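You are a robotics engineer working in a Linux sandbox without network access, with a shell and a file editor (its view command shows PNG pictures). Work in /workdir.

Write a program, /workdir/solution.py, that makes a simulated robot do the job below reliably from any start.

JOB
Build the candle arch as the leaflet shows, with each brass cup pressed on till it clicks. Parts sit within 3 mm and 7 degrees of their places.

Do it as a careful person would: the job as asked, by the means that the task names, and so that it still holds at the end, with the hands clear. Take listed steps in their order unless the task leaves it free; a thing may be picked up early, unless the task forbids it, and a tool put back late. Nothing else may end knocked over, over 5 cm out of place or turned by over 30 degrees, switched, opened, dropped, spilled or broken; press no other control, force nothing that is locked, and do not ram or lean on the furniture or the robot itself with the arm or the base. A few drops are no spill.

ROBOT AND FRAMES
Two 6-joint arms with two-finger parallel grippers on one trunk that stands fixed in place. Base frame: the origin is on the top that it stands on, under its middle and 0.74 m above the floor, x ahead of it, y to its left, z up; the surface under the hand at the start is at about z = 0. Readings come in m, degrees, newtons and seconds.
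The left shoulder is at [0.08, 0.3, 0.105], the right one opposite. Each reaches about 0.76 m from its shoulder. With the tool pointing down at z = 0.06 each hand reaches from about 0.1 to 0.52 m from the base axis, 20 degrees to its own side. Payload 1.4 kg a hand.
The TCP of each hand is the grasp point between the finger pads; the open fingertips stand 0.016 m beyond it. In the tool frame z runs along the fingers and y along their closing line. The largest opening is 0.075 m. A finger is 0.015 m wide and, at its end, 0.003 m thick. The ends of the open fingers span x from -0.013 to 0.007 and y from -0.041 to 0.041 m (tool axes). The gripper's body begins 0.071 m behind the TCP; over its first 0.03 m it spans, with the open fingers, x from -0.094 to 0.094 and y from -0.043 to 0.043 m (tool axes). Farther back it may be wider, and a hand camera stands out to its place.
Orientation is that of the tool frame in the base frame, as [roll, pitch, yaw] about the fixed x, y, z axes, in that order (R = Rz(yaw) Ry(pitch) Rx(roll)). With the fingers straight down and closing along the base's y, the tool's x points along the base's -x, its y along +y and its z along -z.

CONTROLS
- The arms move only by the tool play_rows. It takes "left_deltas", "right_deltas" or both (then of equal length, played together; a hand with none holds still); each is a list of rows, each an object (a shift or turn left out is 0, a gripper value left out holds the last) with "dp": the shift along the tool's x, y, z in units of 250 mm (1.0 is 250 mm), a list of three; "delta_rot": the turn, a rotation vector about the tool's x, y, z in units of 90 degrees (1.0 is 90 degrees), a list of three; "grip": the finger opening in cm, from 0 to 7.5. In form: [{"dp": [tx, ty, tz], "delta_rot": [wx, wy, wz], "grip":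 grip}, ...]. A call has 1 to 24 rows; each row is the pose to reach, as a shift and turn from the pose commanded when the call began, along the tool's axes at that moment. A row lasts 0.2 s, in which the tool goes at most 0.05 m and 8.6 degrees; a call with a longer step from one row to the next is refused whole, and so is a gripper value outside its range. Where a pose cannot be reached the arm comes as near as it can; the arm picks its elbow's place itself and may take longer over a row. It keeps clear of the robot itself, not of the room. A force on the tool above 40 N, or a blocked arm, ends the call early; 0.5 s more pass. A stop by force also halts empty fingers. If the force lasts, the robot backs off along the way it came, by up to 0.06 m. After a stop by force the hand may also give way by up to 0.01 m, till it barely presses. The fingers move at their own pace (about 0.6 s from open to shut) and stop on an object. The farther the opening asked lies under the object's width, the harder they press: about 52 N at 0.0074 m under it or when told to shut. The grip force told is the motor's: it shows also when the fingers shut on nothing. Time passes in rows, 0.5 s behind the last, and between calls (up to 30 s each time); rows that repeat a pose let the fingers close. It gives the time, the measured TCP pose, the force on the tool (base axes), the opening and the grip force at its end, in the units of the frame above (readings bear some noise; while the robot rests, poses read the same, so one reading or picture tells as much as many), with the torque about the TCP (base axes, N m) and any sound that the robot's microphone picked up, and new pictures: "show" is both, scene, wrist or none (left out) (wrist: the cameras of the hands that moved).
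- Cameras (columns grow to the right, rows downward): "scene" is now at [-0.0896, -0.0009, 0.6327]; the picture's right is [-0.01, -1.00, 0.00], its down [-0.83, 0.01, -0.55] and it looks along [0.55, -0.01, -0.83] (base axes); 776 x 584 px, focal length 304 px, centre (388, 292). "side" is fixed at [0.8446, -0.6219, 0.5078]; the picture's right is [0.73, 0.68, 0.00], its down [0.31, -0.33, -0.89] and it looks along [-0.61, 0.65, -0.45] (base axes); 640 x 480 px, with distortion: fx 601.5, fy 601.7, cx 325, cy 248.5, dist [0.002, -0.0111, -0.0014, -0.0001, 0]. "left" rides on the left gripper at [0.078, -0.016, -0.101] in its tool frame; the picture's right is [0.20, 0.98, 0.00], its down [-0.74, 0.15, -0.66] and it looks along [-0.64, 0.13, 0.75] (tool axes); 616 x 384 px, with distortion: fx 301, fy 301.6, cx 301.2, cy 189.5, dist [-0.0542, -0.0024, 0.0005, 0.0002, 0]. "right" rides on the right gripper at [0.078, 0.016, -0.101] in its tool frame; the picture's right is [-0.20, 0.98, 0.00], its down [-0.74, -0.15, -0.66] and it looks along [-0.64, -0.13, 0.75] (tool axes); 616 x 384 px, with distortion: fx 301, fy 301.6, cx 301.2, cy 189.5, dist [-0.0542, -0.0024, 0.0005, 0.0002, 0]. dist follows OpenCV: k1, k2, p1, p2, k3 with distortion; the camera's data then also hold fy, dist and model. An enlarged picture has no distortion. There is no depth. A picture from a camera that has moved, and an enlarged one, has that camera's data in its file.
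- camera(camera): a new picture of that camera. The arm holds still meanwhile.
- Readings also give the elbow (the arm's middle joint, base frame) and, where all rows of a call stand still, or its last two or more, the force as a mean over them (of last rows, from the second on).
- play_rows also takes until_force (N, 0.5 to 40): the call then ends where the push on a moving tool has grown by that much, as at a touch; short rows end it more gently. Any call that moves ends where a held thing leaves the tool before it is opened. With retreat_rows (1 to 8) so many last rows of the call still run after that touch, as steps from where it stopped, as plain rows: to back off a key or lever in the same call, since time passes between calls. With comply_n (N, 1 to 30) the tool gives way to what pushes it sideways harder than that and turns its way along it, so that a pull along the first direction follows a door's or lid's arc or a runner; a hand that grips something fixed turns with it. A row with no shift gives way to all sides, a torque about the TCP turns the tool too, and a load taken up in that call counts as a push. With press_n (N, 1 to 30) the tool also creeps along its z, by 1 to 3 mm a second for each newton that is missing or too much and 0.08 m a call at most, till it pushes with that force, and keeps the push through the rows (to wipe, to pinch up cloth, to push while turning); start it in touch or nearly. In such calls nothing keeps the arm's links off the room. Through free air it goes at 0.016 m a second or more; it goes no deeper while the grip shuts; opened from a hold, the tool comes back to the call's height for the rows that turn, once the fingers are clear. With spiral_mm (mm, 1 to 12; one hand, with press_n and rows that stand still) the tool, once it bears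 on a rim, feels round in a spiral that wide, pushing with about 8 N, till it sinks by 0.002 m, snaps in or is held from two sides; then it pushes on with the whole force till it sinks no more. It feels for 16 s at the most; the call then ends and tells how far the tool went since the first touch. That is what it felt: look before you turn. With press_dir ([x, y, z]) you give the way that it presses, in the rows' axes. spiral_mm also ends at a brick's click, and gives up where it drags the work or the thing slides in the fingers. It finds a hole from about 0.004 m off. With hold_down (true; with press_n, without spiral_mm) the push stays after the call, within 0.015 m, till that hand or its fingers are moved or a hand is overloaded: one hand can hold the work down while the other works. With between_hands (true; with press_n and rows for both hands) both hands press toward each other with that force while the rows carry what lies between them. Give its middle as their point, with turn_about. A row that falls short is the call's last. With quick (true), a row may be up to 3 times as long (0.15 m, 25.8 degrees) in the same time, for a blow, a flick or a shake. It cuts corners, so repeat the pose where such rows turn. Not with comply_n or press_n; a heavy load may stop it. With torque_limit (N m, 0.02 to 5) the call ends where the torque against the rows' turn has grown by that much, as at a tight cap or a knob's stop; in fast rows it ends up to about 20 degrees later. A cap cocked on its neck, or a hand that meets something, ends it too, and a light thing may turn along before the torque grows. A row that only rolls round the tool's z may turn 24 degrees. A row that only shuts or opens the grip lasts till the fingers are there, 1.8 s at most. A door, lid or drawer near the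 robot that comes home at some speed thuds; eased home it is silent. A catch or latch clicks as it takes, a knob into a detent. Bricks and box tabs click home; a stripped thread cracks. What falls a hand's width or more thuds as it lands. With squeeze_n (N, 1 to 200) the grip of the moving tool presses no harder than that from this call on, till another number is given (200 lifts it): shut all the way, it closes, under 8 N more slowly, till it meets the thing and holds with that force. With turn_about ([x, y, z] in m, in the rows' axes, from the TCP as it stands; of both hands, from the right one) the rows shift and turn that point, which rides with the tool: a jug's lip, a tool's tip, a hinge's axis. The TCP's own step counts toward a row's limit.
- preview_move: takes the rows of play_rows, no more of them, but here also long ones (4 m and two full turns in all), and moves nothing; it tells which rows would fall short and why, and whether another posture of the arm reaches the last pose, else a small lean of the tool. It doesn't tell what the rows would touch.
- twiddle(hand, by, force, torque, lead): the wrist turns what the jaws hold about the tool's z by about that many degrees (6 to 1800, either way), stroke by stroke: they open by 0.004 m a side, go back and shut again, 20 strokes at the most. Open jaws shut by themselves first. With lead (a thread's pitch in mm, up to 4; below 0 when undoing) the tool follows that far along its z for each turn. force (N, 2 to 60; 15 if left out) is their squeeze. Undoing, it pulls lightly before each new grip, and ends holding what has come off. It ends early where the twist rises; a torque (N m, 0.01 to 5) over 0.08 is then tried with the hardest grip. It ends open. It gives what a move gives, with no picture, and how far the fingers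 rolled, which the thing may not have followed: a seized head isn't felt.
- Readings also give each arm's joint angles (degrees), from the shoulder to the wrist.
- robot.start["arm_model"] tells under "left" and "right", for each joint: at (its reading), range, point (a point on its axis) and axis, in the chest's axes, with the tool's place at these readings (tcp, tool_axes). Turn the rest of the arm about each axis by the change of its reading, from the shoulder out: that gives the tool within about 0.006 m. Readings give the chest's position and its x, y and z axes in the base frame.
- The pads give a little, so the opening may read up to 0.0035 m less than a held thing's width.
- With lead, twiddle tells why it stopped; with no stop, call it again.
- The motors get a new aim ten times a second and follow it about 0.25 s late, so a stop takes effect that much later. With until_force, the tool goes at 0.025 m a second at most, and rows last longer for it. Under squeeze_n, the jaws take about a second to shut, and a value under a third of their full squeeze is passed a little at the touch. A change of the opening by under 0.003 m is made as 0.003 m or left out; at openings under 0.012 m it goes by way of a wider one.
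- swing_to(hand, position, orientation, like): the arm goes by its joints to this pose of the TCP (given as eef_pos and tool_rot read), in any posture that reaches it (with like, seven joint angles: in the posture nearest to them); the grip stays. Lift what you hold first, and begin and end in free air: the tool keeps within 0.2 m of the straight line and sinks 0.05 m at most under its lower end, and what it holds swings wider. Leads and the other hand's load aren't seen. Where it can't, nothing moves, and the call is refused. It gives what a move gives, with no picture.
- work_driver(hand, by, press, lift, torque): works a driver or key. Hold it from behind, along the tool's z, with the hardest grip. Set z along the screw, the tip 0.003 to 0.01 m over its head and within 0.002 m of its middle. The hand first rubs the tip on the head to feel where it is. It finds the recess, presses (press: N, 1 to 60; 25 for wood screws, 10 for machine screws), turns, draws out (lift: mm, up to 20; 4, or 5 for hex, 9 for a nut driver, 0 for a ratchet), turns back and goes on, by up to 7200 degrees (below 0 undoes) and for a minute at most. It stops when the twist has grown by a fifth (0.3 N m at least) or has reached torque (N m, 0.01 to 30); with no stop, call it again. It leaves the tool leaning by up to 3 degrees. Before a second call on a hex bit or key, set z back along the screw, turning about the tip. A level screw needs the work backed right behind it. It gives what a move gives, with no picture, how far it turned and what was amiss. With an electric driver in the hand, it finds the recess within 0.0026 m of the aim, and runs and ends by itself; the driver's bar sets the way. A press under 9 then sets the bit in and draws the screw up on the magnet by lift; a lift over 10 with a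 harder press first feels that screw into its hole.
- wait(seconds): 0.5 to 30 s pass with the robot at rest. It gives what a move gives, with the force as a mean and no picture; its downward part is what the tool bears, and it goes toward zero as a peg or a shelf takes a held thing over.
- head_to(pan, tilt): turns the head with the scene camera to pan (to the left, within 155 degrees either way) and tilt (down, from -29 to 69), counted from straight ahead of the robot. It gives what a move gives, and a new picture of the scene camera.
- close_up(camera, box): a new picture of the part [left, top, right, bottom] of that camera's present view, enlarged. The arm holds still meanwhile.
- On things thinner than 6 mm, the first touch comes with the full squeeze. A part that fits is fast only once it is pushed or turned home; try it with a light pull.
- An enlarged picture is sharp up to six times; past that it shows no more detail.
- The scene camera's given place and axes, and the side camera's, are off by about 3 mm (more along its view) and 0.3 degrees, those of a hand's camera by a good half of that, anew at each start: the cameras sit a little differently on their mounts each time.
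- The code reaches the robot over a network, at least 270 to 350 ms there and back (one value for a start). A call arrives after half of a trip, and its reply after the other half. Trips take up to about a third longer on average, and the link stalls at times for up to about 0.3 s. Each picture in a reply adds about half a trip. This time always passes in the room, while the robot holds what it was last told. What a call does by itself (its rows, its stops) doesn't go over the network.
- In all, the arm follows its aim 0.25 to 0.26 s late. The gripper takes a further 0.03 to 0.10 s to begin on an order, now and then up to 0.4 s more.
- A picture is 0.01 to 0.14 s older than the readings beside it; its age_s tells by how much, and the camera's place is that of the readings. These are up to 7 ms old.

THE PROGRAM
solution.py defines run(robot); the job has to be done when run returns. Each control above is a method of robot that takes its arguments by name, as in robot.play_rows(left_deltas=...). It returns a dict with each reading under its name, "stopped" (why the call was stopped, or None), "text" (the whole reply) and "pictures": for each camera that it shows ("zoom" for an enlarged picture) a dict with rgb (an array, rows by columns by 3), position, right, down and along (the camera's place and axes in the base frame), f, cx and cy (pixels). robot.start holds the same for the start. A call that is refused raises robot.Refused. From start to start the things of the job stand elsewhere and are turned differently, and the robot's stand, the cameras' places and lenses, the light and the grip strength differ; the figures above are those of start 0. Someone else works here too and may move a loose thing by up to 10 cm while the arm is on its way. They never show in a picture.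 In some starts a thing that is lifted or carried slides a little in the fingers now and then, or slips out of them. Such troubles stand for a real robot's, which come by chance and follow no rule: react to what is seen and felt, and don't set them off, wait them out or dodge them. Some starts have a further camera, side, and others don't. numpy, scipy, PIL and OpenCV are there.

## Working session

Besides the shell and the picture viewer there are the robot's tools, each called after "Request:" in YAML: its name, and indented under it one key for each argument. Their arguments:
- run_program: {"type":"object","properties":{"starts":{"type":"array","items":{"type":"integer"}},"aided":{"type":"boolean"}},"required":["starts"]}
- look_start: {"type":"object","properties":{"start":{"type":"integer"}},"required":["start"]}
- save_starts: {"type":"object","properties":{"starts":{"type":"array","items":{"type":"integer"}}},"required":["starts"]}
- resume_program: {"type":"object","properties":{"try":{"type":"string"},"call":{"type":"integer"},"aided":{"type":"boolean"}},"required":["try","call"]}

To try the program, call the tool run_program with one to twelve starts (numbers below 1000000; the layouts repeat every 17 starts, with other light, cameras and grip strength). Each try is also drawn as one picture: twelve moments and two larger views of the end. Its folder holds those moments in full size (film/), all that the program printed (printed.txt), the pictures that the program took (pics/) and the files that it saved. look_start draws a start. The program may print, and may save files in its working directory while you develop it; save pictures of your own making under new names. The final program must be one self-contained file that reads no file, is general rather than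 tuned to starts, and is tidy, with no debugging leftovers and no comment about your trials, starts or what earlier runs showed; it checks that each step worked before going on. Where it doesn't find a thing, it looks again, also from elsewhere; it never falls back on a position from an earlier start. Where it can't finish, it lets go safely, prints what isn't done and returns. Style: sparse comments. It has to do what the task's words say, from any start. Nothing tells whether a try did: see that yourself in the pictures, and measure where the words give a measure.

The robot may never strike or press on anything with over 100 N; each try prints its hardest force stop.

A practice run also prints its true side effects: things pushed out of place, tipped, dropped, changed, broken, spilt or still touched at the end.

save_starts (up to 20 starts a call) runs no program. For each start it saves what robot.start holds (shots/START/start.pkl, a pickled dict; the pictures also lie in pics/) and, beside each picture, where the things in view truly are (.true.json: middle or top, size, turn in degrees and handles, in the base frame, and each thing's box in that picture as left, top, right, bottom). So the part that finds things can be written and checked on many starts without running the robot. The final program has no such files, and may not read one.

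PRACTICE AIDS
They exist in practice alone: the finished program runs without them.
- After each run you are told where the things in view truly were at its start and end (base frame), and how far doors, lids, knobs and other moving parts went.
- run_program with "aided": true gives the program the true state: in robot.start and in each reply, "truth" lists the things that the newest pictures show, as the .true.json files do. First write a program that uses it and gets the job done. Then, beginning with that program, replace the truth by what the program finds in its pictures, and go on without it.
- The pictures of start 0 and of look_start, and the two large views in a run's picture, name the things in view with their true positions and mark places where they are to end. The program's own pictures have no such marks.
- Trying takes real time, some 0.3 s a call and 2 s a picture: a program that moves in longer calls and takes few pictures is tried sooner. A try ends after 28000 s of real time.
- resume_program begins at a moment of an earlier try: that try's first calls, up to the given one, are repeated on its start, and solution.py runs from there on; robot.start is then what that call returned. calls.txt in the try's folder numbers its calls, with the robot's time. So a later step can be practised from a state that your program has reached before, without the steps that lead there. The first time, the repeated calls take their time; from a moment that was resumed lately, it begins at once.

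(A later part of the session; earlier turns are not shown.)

```bash
cd /workdir && ls dev dev/src runs && cat solution.py
```

```text
dev:
__pycache__
arch.py
arch_v1.py
arm0.py
build.py
cal.pkl
cal1.py
cal2.pkl
cal2.py
cal3.py
cal4.py
col1.py
collect1.py
collect2.py
core.py
data.py
find0.png
find1.png
find10.png
find11.png
find13.png
find14.png
find16.png
find2.png
find3.png
find6.png
find7.png
find9.png
fingers.py
footgeo.py
fric.py
kerr.pkl
kerr.py
kfit.py
kfit2.py
kin.py
layouts.py
m.png
m0.png
m1.png
m2.png
m4.png
m5.png
m8.png
mont.py
mv.py
rec.py
src
steps.py
stiff.py
t1.py
t_find.py
t_parts.py
t_plan.py
tools.py
v1.py
v2.py
vis0.py
world0.pkl
world1.pkl
world10.pkl
world11.pkl
world13.pkl
world14.pkl
world16.pkl
world2.pkl
world3.pkl
world6.pkl
world7.pkl
world9.pkl

dev/src:
10_base.py
20_things.py
30_view.py
40_fit.py
50_arm.py
60_world.py
70_plan.py
80_job.py

runs:
002_start0
003_start0
004_start4
004_start5
004_start8
005_start4
006_start4
007_start5
008_start0
008_start2
009_start0
010_start0
010_start1
010_start10
010_start11
010_start13
010_start14
010_start16
010_start2
010_start3
010_start6
010_start7
010_start9
011_start5
012_start5
import sys
sys.path.insert(0,'/workdir/dev')
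import arch,rec,numpy as np
np.set_printoptions(suppress=True,linewidth=200)
def run(robot):
    arch.run(rec.Dev(robot))
```

```bash
cd /workdir && cat dev/src/10_base.py dev/src/20_things.py dev/src/30_view.py
```

```text
"""Builds the candle arch. Lengths are in mm, angles in radians, poses are 4x4 matrices."""
import cv2
import numpy as np
from scipy.optimize import linear_sum_assignment
from scipy.spatial.transform import Rotation

DEG = np.pi / 180
X, Y, Z = range(3)


class Trouble(Exception):
    """A step that did not work out."""


# ---------------------------------------------------------------- poses

def turn(axis, angle):
    angle = np.asarray(angle, float)
    pose = np.tile(np.eye(4), angle.shape + (1, 1))
    i, j = (axis + 1) % 3, (axis + 2) % 3
    pose[..., i, i] = pose[..., j, j] = np.cos(angle)
    pose[..., j, i] = np.sin(angle)
    pose[..., i, j] = -np.sin(angle)
    return pose


def shift(x=0, y=0, z=0):
    place = np.stack(np.broadcast_arrays(x, y, z), -1)
    pose = np.tile(np.eye(4), place.shape[:-1] + (1, 1))
    pose[..., :3, 3] = place
    return pose


def frame(axes, place):
    pose = shift(*place)
    u, _, v = np.linalg.svd(axes)
    pose[:3, :3] = u @ v
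    return pose


def inverse(pose):
    return np.linalg.inv(pose)


def carry(pose, points):
    return np.asarray(points) @ np.swapaxes(pose[..., :3, :3], -1, -2) + pose[..., None, :3, 3]


def point(pose, x=0, y=0, z=0):
    return pose[..., :3, :] @ np.array([x, y, z, 1.])


def nudged(pose, step):
    """The pose shifted by step[:3] and turned by step[3:] about its own origin, in outer axes."""
    pose = pose.copy()
    pose[:3, :3] = cv2.Rodrigues(np.array(step[3:], float))[0] @ pose[:3, :3]
    pose[:3, 3] += step[:3]
    return pose


def offset(a, b):
    """The step that nudges pose a to pose b."""
    spin = Rotation.from_matrix(b[..., :3, :3] @ np.swapaxes(a[..., :3, :3], -1, -2)).as_rotvec()
    return np.concatenate([b[..., :3, 3] - a[..., :3, 3], spin], -1)


def norm(v):
    return np.linalg.norm(v, axis=-1)


def unit(v):
    return v / (norm(v)[..., None] + 1e-12)


def grid(*axes):
    return [a.ravel() for a in np.meshgrid(*axes, indexing='ij')]


def heading(pose, axis=X):
    return np.arctan2(pose[..., 1, axis], pose[..., 0, axis])


def lean(pose):
    return np.arccos(np.clip(pose[..., 2, 2], -1, 1))


def raised(pose, height):
    return shift(z=height) @ pose


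# ---------------------------------------------------------------- kinematics, in the frame of an arm's base

JOINT_AXES = (Z, Y, Y, Y, Z, X)
LINKS = ((0, 0, 0), (20, 0, 104.9), (0, 0, 264), (245, 0, 60), (74, 0, 0), (0, 0, 0))
FLANGE = shift(166.3, 0, -44) @ turn(Y, 90 * DEG)
LIMITS = np.array([[-147, -87, -68, -88, -88, -118], [147, 117, 83, 88, 88, 118]]) * DEG
DOWN = turn(Y, np.pi)


def chain(q):
    """Frames of the six joints and of the tool."""
    frames, pose = [], np.eye(4)
    for j, link in enumerate(LINKS):
        pose = pose @ shift(*link) @ turn(JOINT_AXES[j], q[..., j])
        frames.append(pose)
    return frames + [pose @ FLANGE]


def solve(tool):
    """Joint angles for tool poses; nan where the wrist is out of reach."""
    wrist = tool @ inverse(FLANGE)
    x, y, z = np.moveaxis(wrist[..., :3, 3], -1, 0)
    yaw = np.arctan2(y, x)
    w = turn(Z, -yaw) @ wrist
    pitch = np.arctan2(-w[..., 2, 0], w[..., 0, 0])
    out = np.hypot(x, y) - LINKS[1][0] - LINKS[4][0] * np.cos(pitch)
    up = z - LINKS[1][2] + LINKS[4][0] * np.sin(pitch)
    upper, fore, span = LINKS[2][2], np.hypot(LINKS[3][0], LINKS[3][2]), np.hypot(out, up)
    with np.errstate(invalid='ignore'):
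        shoulder = np.arctan2(out, up) - np.arccos((upper ** 2 + span ** 2 - fore ** 2) / (2 * upper * span))
        elbow = np.arccos((span ** 2 - upper ** 2 - fore ** 2) / (2 * upper * fore))
    elbow = elbow - np.arctan2(LINKS[3][0], LINKS[3][2])
    return np.stack([yaw, shoulder, elbow, pitch - shoulder - elbow, np.arcsin(np.clip(w[..., 1, 0], -1, 1)),
                     np.arctan2(-w[..., 1, 2], w[..., 1, 1])], -1)


def jacobian(frames, at):
    """How a point on the tool moves with each joint."""
    return np.array([np.cross(f[:3, axis], at - f[:3, 3]) for f, axis in zip(frames, JOINT_AXES)]).T
# ---------------------------------------------------------------- shapes

def turned(*profile, x=0, y=0):
    a = np.arange(24) * 15 * DEG
    return np.vstack([np.c_[x + r * np.cos(a), y + r * np.sin(a), np.full(24, z)] for r, z in profile])


def block(x, y, length, width, *heights):
    u, v, z = grid(np.linspace(-.5, .5, 2 + int(length // 40)), np.linspace(-.5, .5, 2 + int(width // 40)), heights)
    return np.c_[x + u * length, y + v * width, z]


def plate(outline):
    return np.array([(x, y, z) for x, z in outline for y in (-6, 6)], float)


def solid(points):
    """Middle, half sizes and corner radius of the box or cylinder around the points."""
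    middle, half = (points.max(0) + points.min(0)) / 2, np.ptp(points, axis=0) / 2
    radius = half[0] * (norm((points - middle)[:, :2]).max() < half[0] + .1)
    return middle, half - (radius, radius, 0), radius


class Shape:
    """Convex pieces, each with a colour. Flat pieces hide nothing.

    A part can rest at the tilts in `rests`, and be gripped at each (height, width, spin) in `grips`.
    """

    def __init__(self, name, colour, pieces, flat=(), rests=(), grips=(), spins=36):
        self.name, self.colour, self.flat = name, colour, len(flat)
        self.pieces = list(flat) + [piece if isinstance(piece, tuple) else (colour, piece) for piece in pieces]
        self.points = np.vstack([points for _, points in self.pieces])
        self.height = self.points[:, 2].max()
        self.size = norm(self.points - (0, 0, self.height / 2)).max()
        self.solids = [solid(points) for colour, points in self.pieces if colour not in ('hole', 'bore')]
        self.balls = np.array([(*middle[:2], z, half[:2].max() + radius) for middle, half, radius in self.solids
                               for z in np.linspace(middle[2] - half[2], middle[2] + half[2], 2 + int(half[2] / 8))])
        self.rests, self.grips = np.array(rests) * DEG, grips
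        self.spins = turn(Z, np.arange(spins) * 2 * np.pi / spins)


def column(name, n, heights):
    return Shape(f'{name} column', 'red', [('beech', turned((4.5, 0), (6, 3), (6, 16))),
                                           turned((11, 16), (11, 20.5), (7.8, 22.5)),
                                           turned((7.8, 22.5), (11, 29), (11, n - 19), (7.8, n - 13)),
                                           turned((7.8, n - 13), (11, n - 11), (11, n - 7)),
                                           ('beech', turned((4.5, n - 7), (4.5, n - 2), (3.2, n)))],
                 rests=(0, 90), grips=[(height, 22, 0) for height in heights])


def star_pieces():
    a = np.arange(12) * 36 * DEG
    r = np.where(np.arange(12) % 2, 12, 24)
    rim = np.c_[r * np.sin(a), 38 + r * np.cos(a)]
    return [TAB, plate([(-3.8, 16), (3.8, 16), (-3.8, 28), (3.8, 28)])] + \
        [plate([(0, 38), *rim[k:k + 3]]) for k in range(1, 10, 2)]


def heart_pieces():
    a = np.arange(16) * 22.5 * DEG
    lobe = [(0, 18), (8, 18), *np.c_[10.5 + 10.5 * np.cos(a), 41.5 + 10.5 * np.sin(a)]]
    return [TAB, plate([(-8, 16), (8, 16), (-8, 20), (8, 20)]), plate(lobe), plate(lobe) * (-1, 1, 1)]


TAB = np.vstack([block(0, 0, 13, 9, 0), block(0, 0, 16, 12, 3, 16)])
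SHORT, MEDIUM, TALL = column('short', 54, (33, 39)), column('medium', 78, (45, 57, 34)), column('tall', 104, (62, 82, 42))
STAR = Shape('star', 'yellow', star_pieces(), rests=(0, 90), grips=[(36, 12, 0), (45.4, 45.7, 90)], spins=2)
HEART = Shape('heart', 'white', heart_pieces(), rests=(0, 90), grips=[(33, 12, 0), (41.5, 42, 90)], spins=2)
CUP = Shape('cup', 'brass', [('wall', turned((10, 0), (10, 9))), turned((20, 9), (20, 10.5)),
                             ('wall', turned((13, 10.5), (13, 27))), ('bore', turned((10.5, 27)))],
            rests=(0, 48, 113, 180), grips=[(20, 26, 0), (22.5, 26, 0), (2.5, 20, 0)])
CANDLE = Shape('candle', 'white', [turned((8.5, 0), (10, 3), (10, 76), (7, 81), (2, 84))],
               rests=(0, 90), grips=[(48, 20, 0), (64, 20, 0), (34, 20, 0)])
KIT = {STAR: 1, HEART: 2, SHORT: 2, MEDIUM: 2, TALL: 1, CUP: 5, CANDLE: 5}

FOOT_TOP, TRAY_TOP = 28, 8
HOLES = [(x, 17) for x in (-120, 120, -60, 60, 0)]
SLOTS = [(x, -27) for x in (0, -90, 90)]
FOOT = Shape('foot', 'green', [], [('green', block(0, 0, 310, 90, 3, FOOT_TOP))]
             + [('hole', turned((6.2, FOOT_TOP), x=x, y=y)) for x, y in HOLES]
             + [('hole', block(x, y, 16.6, 12.6, FOOT_TOP)) for x, y in SLOTS])

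COLUMN_HOLDERS = [(0, 0), (-85, 0), (85, 0), (-45, 68), (45, 68)]
PLATE_HOLDERS = [(-80, -68), (0, -68), (80, -68)]
CANDLE_HOLDERS = [(x, 70) for x in (-96, -48, 0, 48, 96)]
CUP_PEGS = [(-42, -5), (42, -5), (-82, -72), (0, -72), (82, -72)]
SLAB = [('slate', block(0, 0, 240, 210, 0, TRAY_TOP))]
WOOD_TRAY = Shape('wood tray', 'slate', [
    piece for x, y in COLUMN_HOLDERS for piece in (block(x, y, 24, 24, 8, 21), ('hole', turned((7, 21), x=x, y=y)))] + [
    piece for x, y in PLATE_HOLDERS for piece in (block(x, y, 28, 24, 8, 21), ('hole', block(x, y, 18, 14, 21)))], SLAB)
CANDLE_TRAY = Shape('candle tray', 'slate', [
    piece for x, y in CANDLE_HOLDERS for piece in (block(x, y, 32, 32, 8, 25), ('hole', turned((11, 25), x=x, y=y)))] + [
    ('beech', turned((4, 8), (4, 14), (3, 15), x=x, y=y)) for x, y in CUP_PEGS], SLAB)
STOCK = {WOOD_TRAY: list(zip((HEART, STAR, HEART, TALL), PLATE_HOLDERS + COLUMN_HOLDERS)),
         CANDLE_TRAY: [(CANDLE, holder) for holder in CANDLE_HOLDERS]}

LEAFLET_LEAN = turn(Y, 32 * DEG)
LEAFLET = Shape('leaflet', 'other', [block(14, 0, 36, 435, -4, 150, 308)])
BASKET = Shape('basket', 'other', [block(0, 0, 274, 178, 0, 80), block(0, 0, 210, 130, 80, 108)])
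POLE = Shape('pole', 'robot', [turned((25, 0), (25, 320)), turned((55, -10), (55, 40))])
PLINTH = Shape('plinth', 'robot', [turned((42, 0), (42, 145)), block(0, 0, 76, 204, 0, 6)])
UPPER_ARM = Shape('upper arm', 'robot', [block(0, 0, 76, 76, -30, 130, 300)])
PALM = Shape('palm', 'robot', [block(-42, 0, 102, 120, -60, -110)])
FINGER_CUTS = [[(x, y, z) for x in (back, 8.1) for y in (inner, outer)] for z, inner, outer, back in (
    (13.6, -.45, 1.75, -3.9), (1.6, -.25, 3.9, -15.8), (-13.9, .55, 6.7, -29.5), (-48, 3.4, 21, -63), (-57, 3.2, 24, -69))]
FINGERS = {side: Shape('finger', 'robot', [np.vstack(FINGER_CUTS[k:k + 3]) * (1, side, 1) for k in range(3)]) for side in (1, -1)}


# ---------------------------------------------------------------- things

class Unknown:
    """Small errors to be estimated, with their expected sizes."""

    def __init__(self, *sigma):
        self.sigma = np.array(sigma, float)
        self.value = np.zeros(len(sigma))


def wobble(side, up, tip, spin):
    return Unknown(side, side, up, tip * DEG, tip * DEG, spin * DEG)


class Body:
    """A pose, given in the frame of its parent, with an error that may be estimated."""

    def __init__(self, base, error=None, parent=None):
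        self.put(base, error, parent)

    def put(self, base, error=None, parent=None):
        self.base, self.error, self.parent = base, error or wobble(0, 0, 0, 0), parent

    def expect(self, error):
        """Keeps the present estimate, with a fresh error."""
        self.put(self.local, error, self.parent)

    @property
    def local(self):
        return nudged(self.base, self.error.value)

    @property
    def pose(self):
        return self.parent.pose @ self.local if self.parent else self.local

    @property
    def unknowns(self):
        return [self.error] + (self.parent.unknowns if self.parent else [])


class Thing(Body):
    """A shape at a pose. Its lowest `sunk` mm are hidden in a seat."""

    def __init__(self, shape, base, error=None, parent=None, sunk=0):
        super().__init__(base, error, parent)
        self.shape, self.sunk = shape, sunk

    @property
    def middle(self):
        return point(self.pose, z=self.shape.height / 2)

    @property
    def top(self):
        return carry(self.pose, self.shape.points)[:, 2].max()


def clearance(balls, things, far=40):
    """For each row of balls (x, y, z, radius), the least distance to the things."""
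    flat, room = balls.reshape(-1, 4), np.full(balls[..., 0].size, float(far))
    for thing in things:
        low = np.flatnonzero(flat[:, 2] - flat[:, 3] < thing.top + far)
        near = low[norm(flat[low, :3] - thing.middle) < thing.shape.size + flat[low, 3] + far]
        local = carry(inverse(thing.pose), flat[near, :3])
        for middle, half, radius in thing.shape.solids if len(near) else ():
            x, y, z = (abs(local - middle) - half).T
            side = np.hypot(np.maximum(x, 0), np.maximum(y, 0)) - radius
            room[near] = np.minimum(room[near], np.hypot(np.maximum(side, 0), np.maximum(z, 0)) - flat[near, 3])
    return room.reshape(balls.shape[:-1]).min(-1)


def carry_balls(pose, balls):
    centres = carry(pose, balls[..., :3])
    return np.concatenate([centres, np.broadcast_to(balls[..., 3:], centres.shape[:-1] + (1,))], -1)
# ---------------------------------------------------------------- pictures

def ramp(value, zero, one):
    return np.clip((value - zero) / (one - zero), 0, 1)


def sample(image, uv):
    flat = uv.reshape(-1, 2).astype(np.float32)
    rows = np.resize(flat, (len(flat) // 4096 + 1, min(4096, max(1, len(flat))), 2))
    values = cv2.remap(image, rows, None, cv2.INTER_LINEAR, borderMode=cv2.BORDER_REPLICATE)
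    return values.reshape((-1,) + image.shape[2:])[:len(flat)].reshape(uv.shape[:-1] + image.shape[2:])


def colour_maps(rgb):
    """How much each pixel looks like each material, judged against the wood of the table."""
    r, g, b = np.log(cv2.GaussianBlur(rgb.astype(np.float32), (0, 0), .8) + 8).transpose(2, 0, 1)
    warm, gold = r - g, g - b
    wood = (abs(warm - .3) < .14) & (abs(gold - .38) < .17) & (r > 4.4)
    if wood.mean() > .04:
        cast = np.clip((.29, .37) - np.percentile([warm[wood], gold[wood]], 60, axis=1), -.04, .04)
        warm, gold, r = warm + cast[0], gold + cast[1], r + 5.2 - np.median(r[wood])
    red, brass, pale = ramp(warm - gold, .1, .5), ramp(gold, .55, .9), ramp(warm + gold, .55, .35)
    maps = {'red': red, 'brass': brass, 'yellow': ramp(gold, .5, .8), 'hole': g / -.6, 'robot': r / -.6,
            'green': ramp(warm, .2, -.12), 'slate': ramp(warm + gold, .5, .15) * ramp(r, 5.3, 5.05),
            'white': pale * ramp(r + 1.5 * np.clip(warm + gold, 0, .25), 4.8, 5.05) * ramp(warm, -.12, -.04),
            'beech': ramp(warm + gold, .15, .35) * (1 - red) * (1 - brass), 'wood': (1 - pale) * (1 - red) * (1 - brass)}
    maps = {colour: image.astype(np.float16) for colour, image in maps.items()}
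    return dict(maps, wall=maps['brass'], bore=maps['brass'])


class View(Body):
    """A picture without distortion. `cover` holds the robot's own parts in it."""

    def __init__(self, picture, base, error, parent=None, cover=()):
        super().__init__(base, error, parent)
        self.cover = list(cover)
        self.f, self.centre = picture['f'], np.array([picture['cx'], picture['cy']])
        self.rgb = picture['rgb']
        if 'dist' in picture:
            lens = np.array([[self.f, 0, self.centre[0]], [0, picture['fy'], self.centre[1]], [0, 0, 1]])
            ideal = lens.copy()
            ideal[1, 1] = self.f
            self.rgb = cv2.undistort(self.rgb, lens, np.array(picture['dist']), None, ideal)
        self.size = np.array(self.rgb.shape[1::-1])
        self.light = cv2.GaussianBlur((self.rgb.astype(np.float32) / 255) ** 2.2, (0, 0), .7)
        self.maps = colour_maps(self.rgb)

    def pixels(self, local):
        return local[..., :2] / np.maximum(local[..., 2:], 1) * self.f + self.centre

    def project(self, points):
        return self.pixels(carry(inverse(self.pose), points))

    def looks(self, colour, uv):
        u, v = np.moveaxis(np.clip(uv + .5, 0, self.size - 1).astype(int), -1, 0)
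        return self.maps[colour][v, u].astype(np.float32)

    def contrast(self, colour, uv, across):
        return np.clip(self.looks(colour, uv - across) - self.looks(colour, uv + across), 0, 1)

    def shows(self, uv, margin=2):
        return ((uv >= margin) & (uv <= self.size - 1 - margin)).all(-1)

    def ground(self, uv, z=0):
        pose = self.pose
        rays = np.c_[(uv - self.centre) / self.f, np.ones(len(uv))] @ pose[:3, :3].T
        return pose[:3, 3] + rays * ((z - pose[2, 3]) / np.minimum(rays[:, 2:], -1e-3))


class Drawing:
    """The things as a view should show them, painted piece by piece from far to near."""

    def __init__(self, view, things):
        eye, back = view.pose[:3, 3], inverse(view.pose)
        self.view, self.pieces = view, []
        for thing in list(things) + view.cover:
            pose = thing.pose
            to_camera, to_world, level = back @ pose, shift(*-eye) @ pose, (eye - pose[:3, 3]) @ pose[:3, 2]
            for k, (colour, points) in enumerate(thing.shape.pieces):
                if thing.sunk:
                    if points[:, 2].max() <= thing.sunk:
                        continue
                    points = np.maximum(points, (-np.inf, -np.inf, thing.sunk))
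                middle = points.mean(0)
                x, y, z = to_world[:3, :3] @ ((0, 0, thing.shape.height / 2) if thing.shape in KIT else middle) + to_world[:3, 3]
                far = np.hypot(x, y) + .2 * abs(z) + abs(middle[2] - level) / 1000
                if k < thing.shape.flat:
                    far = 1e5 - 100 * points[:, 2].max() - k
                local = points @ to_camera[:3, :3].T + to_camera[:3, 3]
                ahead = local[:, 2] > 8
                uv = view.pixels(local[ahead]).astype(np.float32)
                if len(uv) > 2 and (uv.max(0) > 0).all() and (uv.min(0) < view.size).all():
                    hull = cv2.convexHull(uv, returnPoints=False).ravel()
                    self.pieces.append((-far if colour != 'robot' else 0, thing, colour, points[ahead][hull], uv[hull]))
        self.pieces.sort(key=lambda piece: piece[0])
        self.index = np.full(view.size[::-1], -1, np.int16)
        for k, piece in enumerate(self.pieces):
            cv2.fillConvexPoly(self.index, (piece[4] * 16).astype(np.int32), k, shift=4)

    def mask(self, test):
        return np.array([test(piece[1], piece[2]) for piece in self.pieces] + [False])[self.index]

    def edges(self, things):
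        """Visible points on the outlines of the things, where the colour changes."""
        view, found = self.view, {}
        colours = np.array([piece[2] for piece in self.pieces] + [''])
        for k, (_, thing, colour, points, uv) in enumerate(self.pieces):
            if thing not in things:
                continue
            run = np.roll(uv, -1, 0) - uv
            way = np.r_[0, np.cumsum(np.minimum(norm(run), 600))]
            count = int(np.clip(way[-1] / 3, 8, 160 if colour in ('green', 'slate') else 50))
            side, share = np.divmod(np.interp((np.arange(count) + .5) * way[-1] / count, way, np.arange(len(way))), 1)
            side = side.astype(int)
            at = points[side] + share[:, None] * (np.roll(points, -1, 0) - points)[side]
            normal, seen = unit(run[side, ::-1] * (1, -1)), view.project(carry(thing.pose, at))
            u, v = np.clip(seen + .5 + normal * np.array([-1.5, 2.5])[:, None, None], 0, view.size - 1).astype(int).T
            inner, outer = self.index[v, u].T
            keep = view.shows(seen, 5) & (colours[inner] == colour) & (colours[outer] != colour) & (outer < k)
            found.setdefault((thing, colour), []).append(np.c_[at, normal][keep])
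        found = {key: np.vstack(rows) for key, rows in found.items()}
        return [Outline(view, *key, rows[:, :3], rows[:, 3:]) for key, rows in found.items() if len(rows)]


class Outline:
    """Edge points of one colour on one thing in one view."""

    def __init__(self, view, thing, colour, points, normal):
        self.view, self.thing, self.colour, self.normal = view, thing, colour, normal
        eye, pose = view.pose, thing.pose
        world = carry(pose, points)
        local = carry(inverse(eye), world)
        self.uv, self.scale = view.pixels(local), view.f / local[:, 2]
        flow = (eye[:3, :2].T - (local[:, :2] / local[:, 2:])[..., None] * eye[:3, 2]) * self.scale[:, None, None]
        self.flows = {thing: np.concatenate([flow, np.cross((world - pose[:3, 3])[:, None], flow)], -1),
                      view: -np.concatenate([flow, np.cross((world - eye[:3, 3])[:, None], flow)], -1)}

    def match(self, reach):
        """How many pixels out the real edge lies, and how sure that is."""
        view, normal = self.view, self.normal[:, None]
        reach = np.maximum(2.5, reach * self.scale)[:, None]
        steps = np.arange(-np.ceil(reach.max()) - 2, np.ceil(reach.max()) + 2.1, .5)
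        line = self.uv[:, None] + normal * steps[:, None]
        profile = sum(sample(view.light, line + k * normal[..., ::-1] * (1, -1)) for k in (-1, 0, 1)) / 3
        slope = norm(profile[:, 3:] - profile[:, :-3]) / (norm(profile).mean(1, keepdims=True) + .01)
        steps, line = steps[1:-2] + .25, line[:, 1:-2] + normal / 4
        right = view.contrast(self.colour, line, 2.2 * normal) + .3 * (self.colour in ('beech', 'white', 'wall', 'bore'))
        peak = (slope >= np.roll(slope, 1, 1)) & (slope > np.roll(slope, -1, 1)) & (abs(steps) <= reach)
        score = peak * ramp(slope, .04, .14) * ramp(right, .12, .45)
        rows, best = np.arange(len(line)), (score * np.sqrt(slope) * np.exp(-(steps / reach) ** 2)).argmax(1)
        best = np.clip(best, 1, len(steps) - 2)
        before, top, after = (slope[rows, best + k] for k in (-1, 0, 1))
        miss = steps[best] + np.clip((before - after) / np.minimum(before - 2 * top + after, -1e-6) / 4, -.5, .5)
        return miss, score[rows, best]
```

```bash
cd /workdir && cat dev/src/40_fit.py dev/src/50_arm.py
```

```text
# ---------------------------------------------------------------- fitting

RANDOM = np.random.default_rng(0)


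def climb(score, seeds, spread, rounds=5, count=400, shrink=.6):
    """Random search around the best seeds so far. Gives the best point and its score."""
    spread, values = np.array(spread, float), score(seeds)
    for _ in range(rounds):
        best = np.argsort(-values)[:8]
        tries = seeds[RANDOM.choice(best, count)] + RANDOM.normal(size=(count, len(spread))) * spread
        seeds, values = np.vstack([seeds[best], tries]), np.r_[values[best], score(tries)]
        spread *= shrink
    return seeds[values.argmax()], values.max()


class Fit:
    """Adjusts unknowns until the outlines of the things lie on the edges in the views."""

    def __init__(self, views, things, unknowns, others=()):
        self.views, self.things = views, things
        self.scene = [thing for thing in dict.fromkeys([*things, *others]) if thing.shape.colour != 'robot']
        self.free = [(u, k) for u in dict.fromkeys(unknowns) for k in np.flatnonzero(u.sigma)]
        self.support, self.spread = {}, None

    def value(self):
        return np.array([u.value[k] / u.sigma[k] for u, k in self.free])

    def step(self, change):
        for (u, k), amount in zip(self.free, change):
            u.value[k] += amount * u.sigma[k]

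    def basis(self, body):
        pose, unknowns, basis = body.pose, body.unknowns, np.zeros((6, len(self.free)))
        for column, (u, k) in enumerate(self.free):
            if u in unknowns:
                u.value[k] += .01 * u.sigma[k]
                basis[:, column] = offset(pose, body.pose) / .01
                u.value[k] -= .01 * u.sigma[k]
        return basis

    def outlines(self):
        """Each outline, with the pixels that its points move for each unknown."""
        outlines = [o for view in self.views for o in Drawing(view, self.scene).edges(self.things)]
        bases = {body: self.basis(body) for body in {body for o in outlines for body in o.flows}}
        return [(o, sum(flow @ bases[body] for body, flow in o.flows.items())) for o in outlines]

    def search(self, *widths):
        """Coarse search, with edges taken as that many mm wide in turn."""
        spread = 1.
        for width in widths:
            outlines = self.outlines()
            thin, value = 1 + sum(len(o.uv) for o, _ in outlines) // 700, self.value()

            def score(changes):
                total = -.002 * ((value + changes) ** 2).sum(1)
                for o, flow in outlines:
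                    uv = o.uv[::thin] + np.einsum('nik,ck->cni', flow[::thin], changes, optimize=True)
                    across = (o.normal * np.maximum(2, width * o.scale)[:, None])[::thin]
                    total += o.view.contrast(o.colour, uv, across).sum(1) * thin / points
                return total
            points = sum(len(o.uv) for o, _ in outlines)
            seeds = np.vstack([0 * value, RANDOM.normal(size=(900, len(value))) * spread])
            self.step(climb(score, seeds, [spread / 2.5] * len(value), 3, 300)[0])
            spread /= 3
        return self

    def refine(self, *reaches):
        """Least squares, looking for each edge within that many mm in turn."""
        for reach in reaches:
            outlines = self.outlines()
            self.support = {}
            if not outlines:
                break
            slope = np.vstack([np.einsum('ni,nik->nk', o.normal, flow) for o, flow in outlines])
            miss, sure = np.hstack([o.match(reach) for o, _ in outlines])
            scale = np.hstack([o.scale for o, _ in outlines])
            noise, slack = np.hypot(1, .45 * scale), np.hypot(.9, .4 * reach * scale)
            value, change = self.value(), np.zeros(len(self.free))
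            for _ in range(6):
                weight = sure / (1 + ((miss - slope @ change) / slack) ** 2) ** 2
                pull = slope.T * (weight / noise ** 2)
                self.spread = np.linalg.inv(pull @ slope + np.eye(len(value)))
                change = self.spread @ (pull @ miss - value)
            self.step(change)
            close = sure * (abs(miss - slope @ change) < np.hypot(1.3, .6 * scale))
            for (o, _), hits in zip(outlines, np.split(close, np.cumsum([len(o.uv) for o, _ in outlines]))):
                self.support[o.view, o.thing, o.colour] = hits
        return self

    def hits(self, thing=None, view=None, colour=None):
        return np.hstack([[]] + [hits for key, hits in self.support.items()
                                 if all(a is None or a == b for a, b in zip((view, thing, colour), key))])

    def share(self, *which, **named):
        """The share of the expected edge points that was found."""
        hits = self.hits(*which, **named)
        return hits.sum() / (len(hits) + 4)

    def denies(self, thing):
        return len(self.hits(thing)) > 15 and self.share(thing) < .33

    def doubt(self, body):
        basis = self.basis(body)
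        return basis @ self.spread @ basis.T
# ---------------------------------------------------------------- arms

GAIN = np.array([1, 1, 1, 1, .985, 1])
STIFFNESS = np.array([330, 300, 350, 28, 15, 15]) * 1000
SLACK = np.array([.03, .08, .06, .15, .16, .16]) * DEG
FINGER_BALLS = np.array([(x, thick / 2, z, thick / 2) for z, thick, back, count in (
    (14.5, 3, -7, 3), (7, 3.6, -12, 3), (-1, 4.6, -19, 3), (-10, 6.5, -27, 3), (-21, 10, -37, 3), (-33, 15, -49, 3), (-50, 22, -65, 3))
    for x in np.linspace(7 - thick / 2, back + thick / 2, count)])
PALM_BALLS = np.array([(x, y, -83, 18) for x in (-80, -56, -32, -8) for y in (-29, 0, 29)] + [(-44, 0, -125, 34)])
LIMB_BALLS = ((1, [(0, 0, 264, 50)]), (2, [(60, 0, 60, 42), (150, 0, 60, 38), (245, 0, 60, 44)]), (4, [(0, 0, 0, 40), (0, 0, 52, 38)]))


def camera_pose(picture):
    return frame(np.c_[picture['right'], picture['down'], picture['along']], np.array(picture['position']) * 1000)


class Posture(Body):
    """The tool of an arm at one reading."""

    def __init__(self, arm):
        super().__init__(None, Unknown(*np.array([.1, .12, .12, .25, .2, .15]) * DEG), arm.stand)
        self.read, self.zero, self.known_for = arm.read, arm.zero, None

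    @property
    def local(self):
        q = self.read * GAIN + self.zero.value + self.error.value
        if not np.array_equal(q, self.known_for):
            self.known_for, self.base = q, chain(q)[-1]
        return self.base

    @property
    def unknowns(self):
        return [self.zero] + super().unknowns


class Arm:
    """One arm. Its angles q are as read; its poses are corrected by what the pictures have told."""

    def __init__(self, robot, hand, side):
        self.robot, self.hand, self.side, self.reading = robot, hand, side, robot.start
        self.home = shift(60, 300 * side)
        self.stand = Body(nudged(self.home, (0, 0, 0, 0, -DEG, 0)), Unknown(12, 2.5, 2, .25 * DEG, .5 * DEG, .05 * DEG))
        self.zero = Unknown(*np.array([.4, .7, .4, 2.8, 1.5, 3.2]) * DEG)
        self.mount = wobble(1.8, 1.8, .15, .15)
        self.eye = inverse(self.home @ chain(self.read)[-1]) @ camera_pose(robot.start['pictures'][hand])
        self.goal, self.slack, self.push = self.read, np.zeros(6), np.zeros(6)
        self.posture, self.opening = Posture(self), self.gap
        self.load = self.grasp = self.width = self.hold = None
        self.clicked = False
        self.parked = np.array([135 * side, 15, -30, 80, 0, 0]) * DEG
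        self.neighbour = Thing(UPPER_ARM, shift(60, -300 * side) @ chain(self.parked * (-1, 1, 1, 1, 1, 1))[1])

    @property
    def read(self):
        axes = Rotation.from_euler('xyz', self.reading[f'{self.hand}_tool_rot'], degrees=True).as_matrix()
        return solve(inverse(self.home) @ frame(axes, np.array(self.reading[f'{self.hand}_eef_pos']) * 1000))

    @property
    def gap(self):
        return self.reading[f'{self.hand}_finger_gap'] * 1000

    @property
    def force(self):
        return np.array(self.reading[f'{self.hand}_wrist_force'])

    @property
    def tool(self):
        return self.frames(self.read)[-1]

    @property
    def in_hand(self):
        return inverse(self.posture.pose) @ self.load.pose

    def frames(self, q):
        stand = self.stand.pose
        return [stand @ f for f in chain(q * GAIN + self.zero.value + self.posture.error.value)]

    def angles(self, tool):
        return (solve(inverse(self.stand.pose) @ tool) - self.zero.value - self.posture.error.value) / GAIN

    def margin(self, q):
        """Degrees to the nearest joint limit."""
        spare = np.minimum(q + np.minimum(self.zero.value, 0) - LIMITS[0], LIMITS[1] - q - np.maximum(self.zero.value, 0))
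        return np.nan_to_num(spare.min(-1) / DEG, nan=-90)

    def hand_balls(self, opening):
        """Balls that fill the hand, in the tool frame, for one or more openings."""
        fingers = FINGER_BALLS + np.multiply.outer(opening, [[0, .5, 0, 0]])
        camera = [(*point(self.eye), 19), (50, -11 * self.side, -106, 10), (25, -6 * self.side, -110, 10)]
        rest = np.broadcast_to(np.vstack([PALM_BALLS, camera]), fingers.shape[:-2] + (len(PALM_BALLS) + 3, 4))
        return np.concatenate([fingers, fingers * (1, -1, 1, 1), rest], -2)

    def room(self, q, balls, things):
        """How clear the arm and the balls on its tool are of the things, the table and its own upper arm."""
        frames = self.frames(q)
        hand = carry_balls(frames[-1], balls)
        whole = np.concatenate([hand] + [carry_balls(frames[j], np.array(limb, float)) for j, limb in LIMB_BALLS], -2)
        x, y, z = np.moveaxis(carry(inverse(frames[1]), hand[..., :3]), -1, 0)
        own = np.sqrt(x ** 2 + y ** 2 + (z - np.clip(z, 0, 264)) ** 2) - 45 - hand[..., 3]
        return np.minimum.reduce([clearance(whole, things + [self.neighbour]), own.min(-1), 2 * (whole[..., 2] - whole[..., 3]).min(-1)])

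    def rows(self, goals, last_push):
        """Rows to the goals, each a little beyond, to overcome the joints' friction."""
        back, rows = inverse(chain(self.goal + self.slack + self.push)[-1]), []
        for goal, push in zip(goals, np.linspace(self.push, last_push, len(goals) + 1)[1:]):
            self.slack = np.clip(self.slack + 10 * (goal - self.goal), -SLACK, SLACK)
            self.goal, self.push = goal, push
            step = offset(np.eye(4), back @ chain(goal + self.slack + push)[-1])
            rows.append({'dp': (step[:3] / 250).tolist(), 'delta_rot': (step[3:] / (90 * DEG)).tolist(), 'grip': self.opening / 10})
        return rows

    def play(self, goals, push=np.zeros(6), **options):
        """Moves through the goals. Tells whether a touch that was asked for ended the move."""
        for k in range(0, len(goals), 24):
            try:
                self.reading = self.robot.play_rows(**{f'{self.hand}_deltas': self.rows(goals[k:k + 24], push)}, **options)
            except self.robot.Refused as why:
                self.rebase()
                raise Trouble(f'a move was refused: {why}')
            stopped = self.reading['stopped']
            self.clicked |= any(sound in self.reading.get('heard', '') for sound in ('snap', 'click'))
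            if self.reading.get('heard') or stopped and 'as was asked' not in stopped: print('  !!', self.reading.get('heard'), stopped)  #dbg
            if stopped:
                self.rebase()
            if self.load and self.gap < self.width - 6:
                raise Trouble(f'the {self.load.shape.name} left the fingers')
            if stopped and 'until_force' not in options:
                raise Trouble(f'the {self.hand} arm was stopped: {stopped}')
            if stopped:
                return True
        return False

    def rebase(self):
        """Takes the reading for the commanded pose, as holds in free air and after a stop."""
        self.goal, self.push = self.read, np.zeros(6)

    def paced(self, fine, pace=42):
        """Picks goals from a fine path, at most `pace` mm apart."""
        poses = chain(fine)[-1]
        step = offset(poses[:-1], poses[1:])
        spent = np.r_[0, np.cumsum(np.maximum(norm(step[:, :3]) / pace, norm(step[:, 3:]) / (7 * DEG)) + 1e-9)]
        marks = np.linspace(0, spent[-1], int(np.ceil(spent[-1])) + 1)[1:]
        return np.column_stack([np.interp(marks, spent, angle) for angle in fine.T])

    def glide(self, tool, pace=12, **options):
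        """Moves the tool in a straight line."""
        start = self.frames(self.goal)[-1]
        fine = self.angles(np.array([nudged(start, share * offset(start, tool)) for share in np.linspace(0, 1, 12)]))
        if self.margin(fine[-1]) < -1 or np.isnan(fine).any():
            raise Trouble('a pose is out of reach')
        return self.play(self.paced(fine, pace), **options)

    def settle(self, tool, within=.8):
        """Brings the tool to a pose in free air, correcting what the soft joints leave over."""
        for _ in range(4):
            self.rebase()
            self.glide(tool)
            miss = offset(self.tool, tool)
            if norm(miss[:2]) < within and abs(miss[2]) < 2 * within:
                break

    def grip(self, opening):
        self.opening = opening
        self.play([self.goal] * 2)

    def press(self, force):
        """Leans on the goal with a force, by leading each joint as far as it will give."""
        frames = self.frames(self.goal)
        push = jacobian(frames, point(frames[-1] @ self.in_hand)).T @ force / STIFFNESS
        self.play([self.goal] * (2 + int(abs(push - self.push).max() / DEG)), push)

    def look(self, box=None):
        """A view from the hand's camera, of all that it sees or enlarged."""
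        if box is None:
            picture = self.robot.camera(camera=self.hand)['pictures'][self.hand]
        else:
            picture = self.robot.close_up(camera=self.hand, box=box)['pictures']['zoom']
        if not np.array_equal(self.posture.read, self.read):
            self.posture = Posture(self)
        if self.load:
            self.hold.parent.parent = self.posture
        cover = [Thing(finger, shift(y=side * self.gap / 2), parent=self.posture) for side, finger in FINGERS.items()]
        return View(picture, self.eye, self.mount, self.posture, cover + [Thing(PALM, np.eye(4), parent=self.posture)])
```

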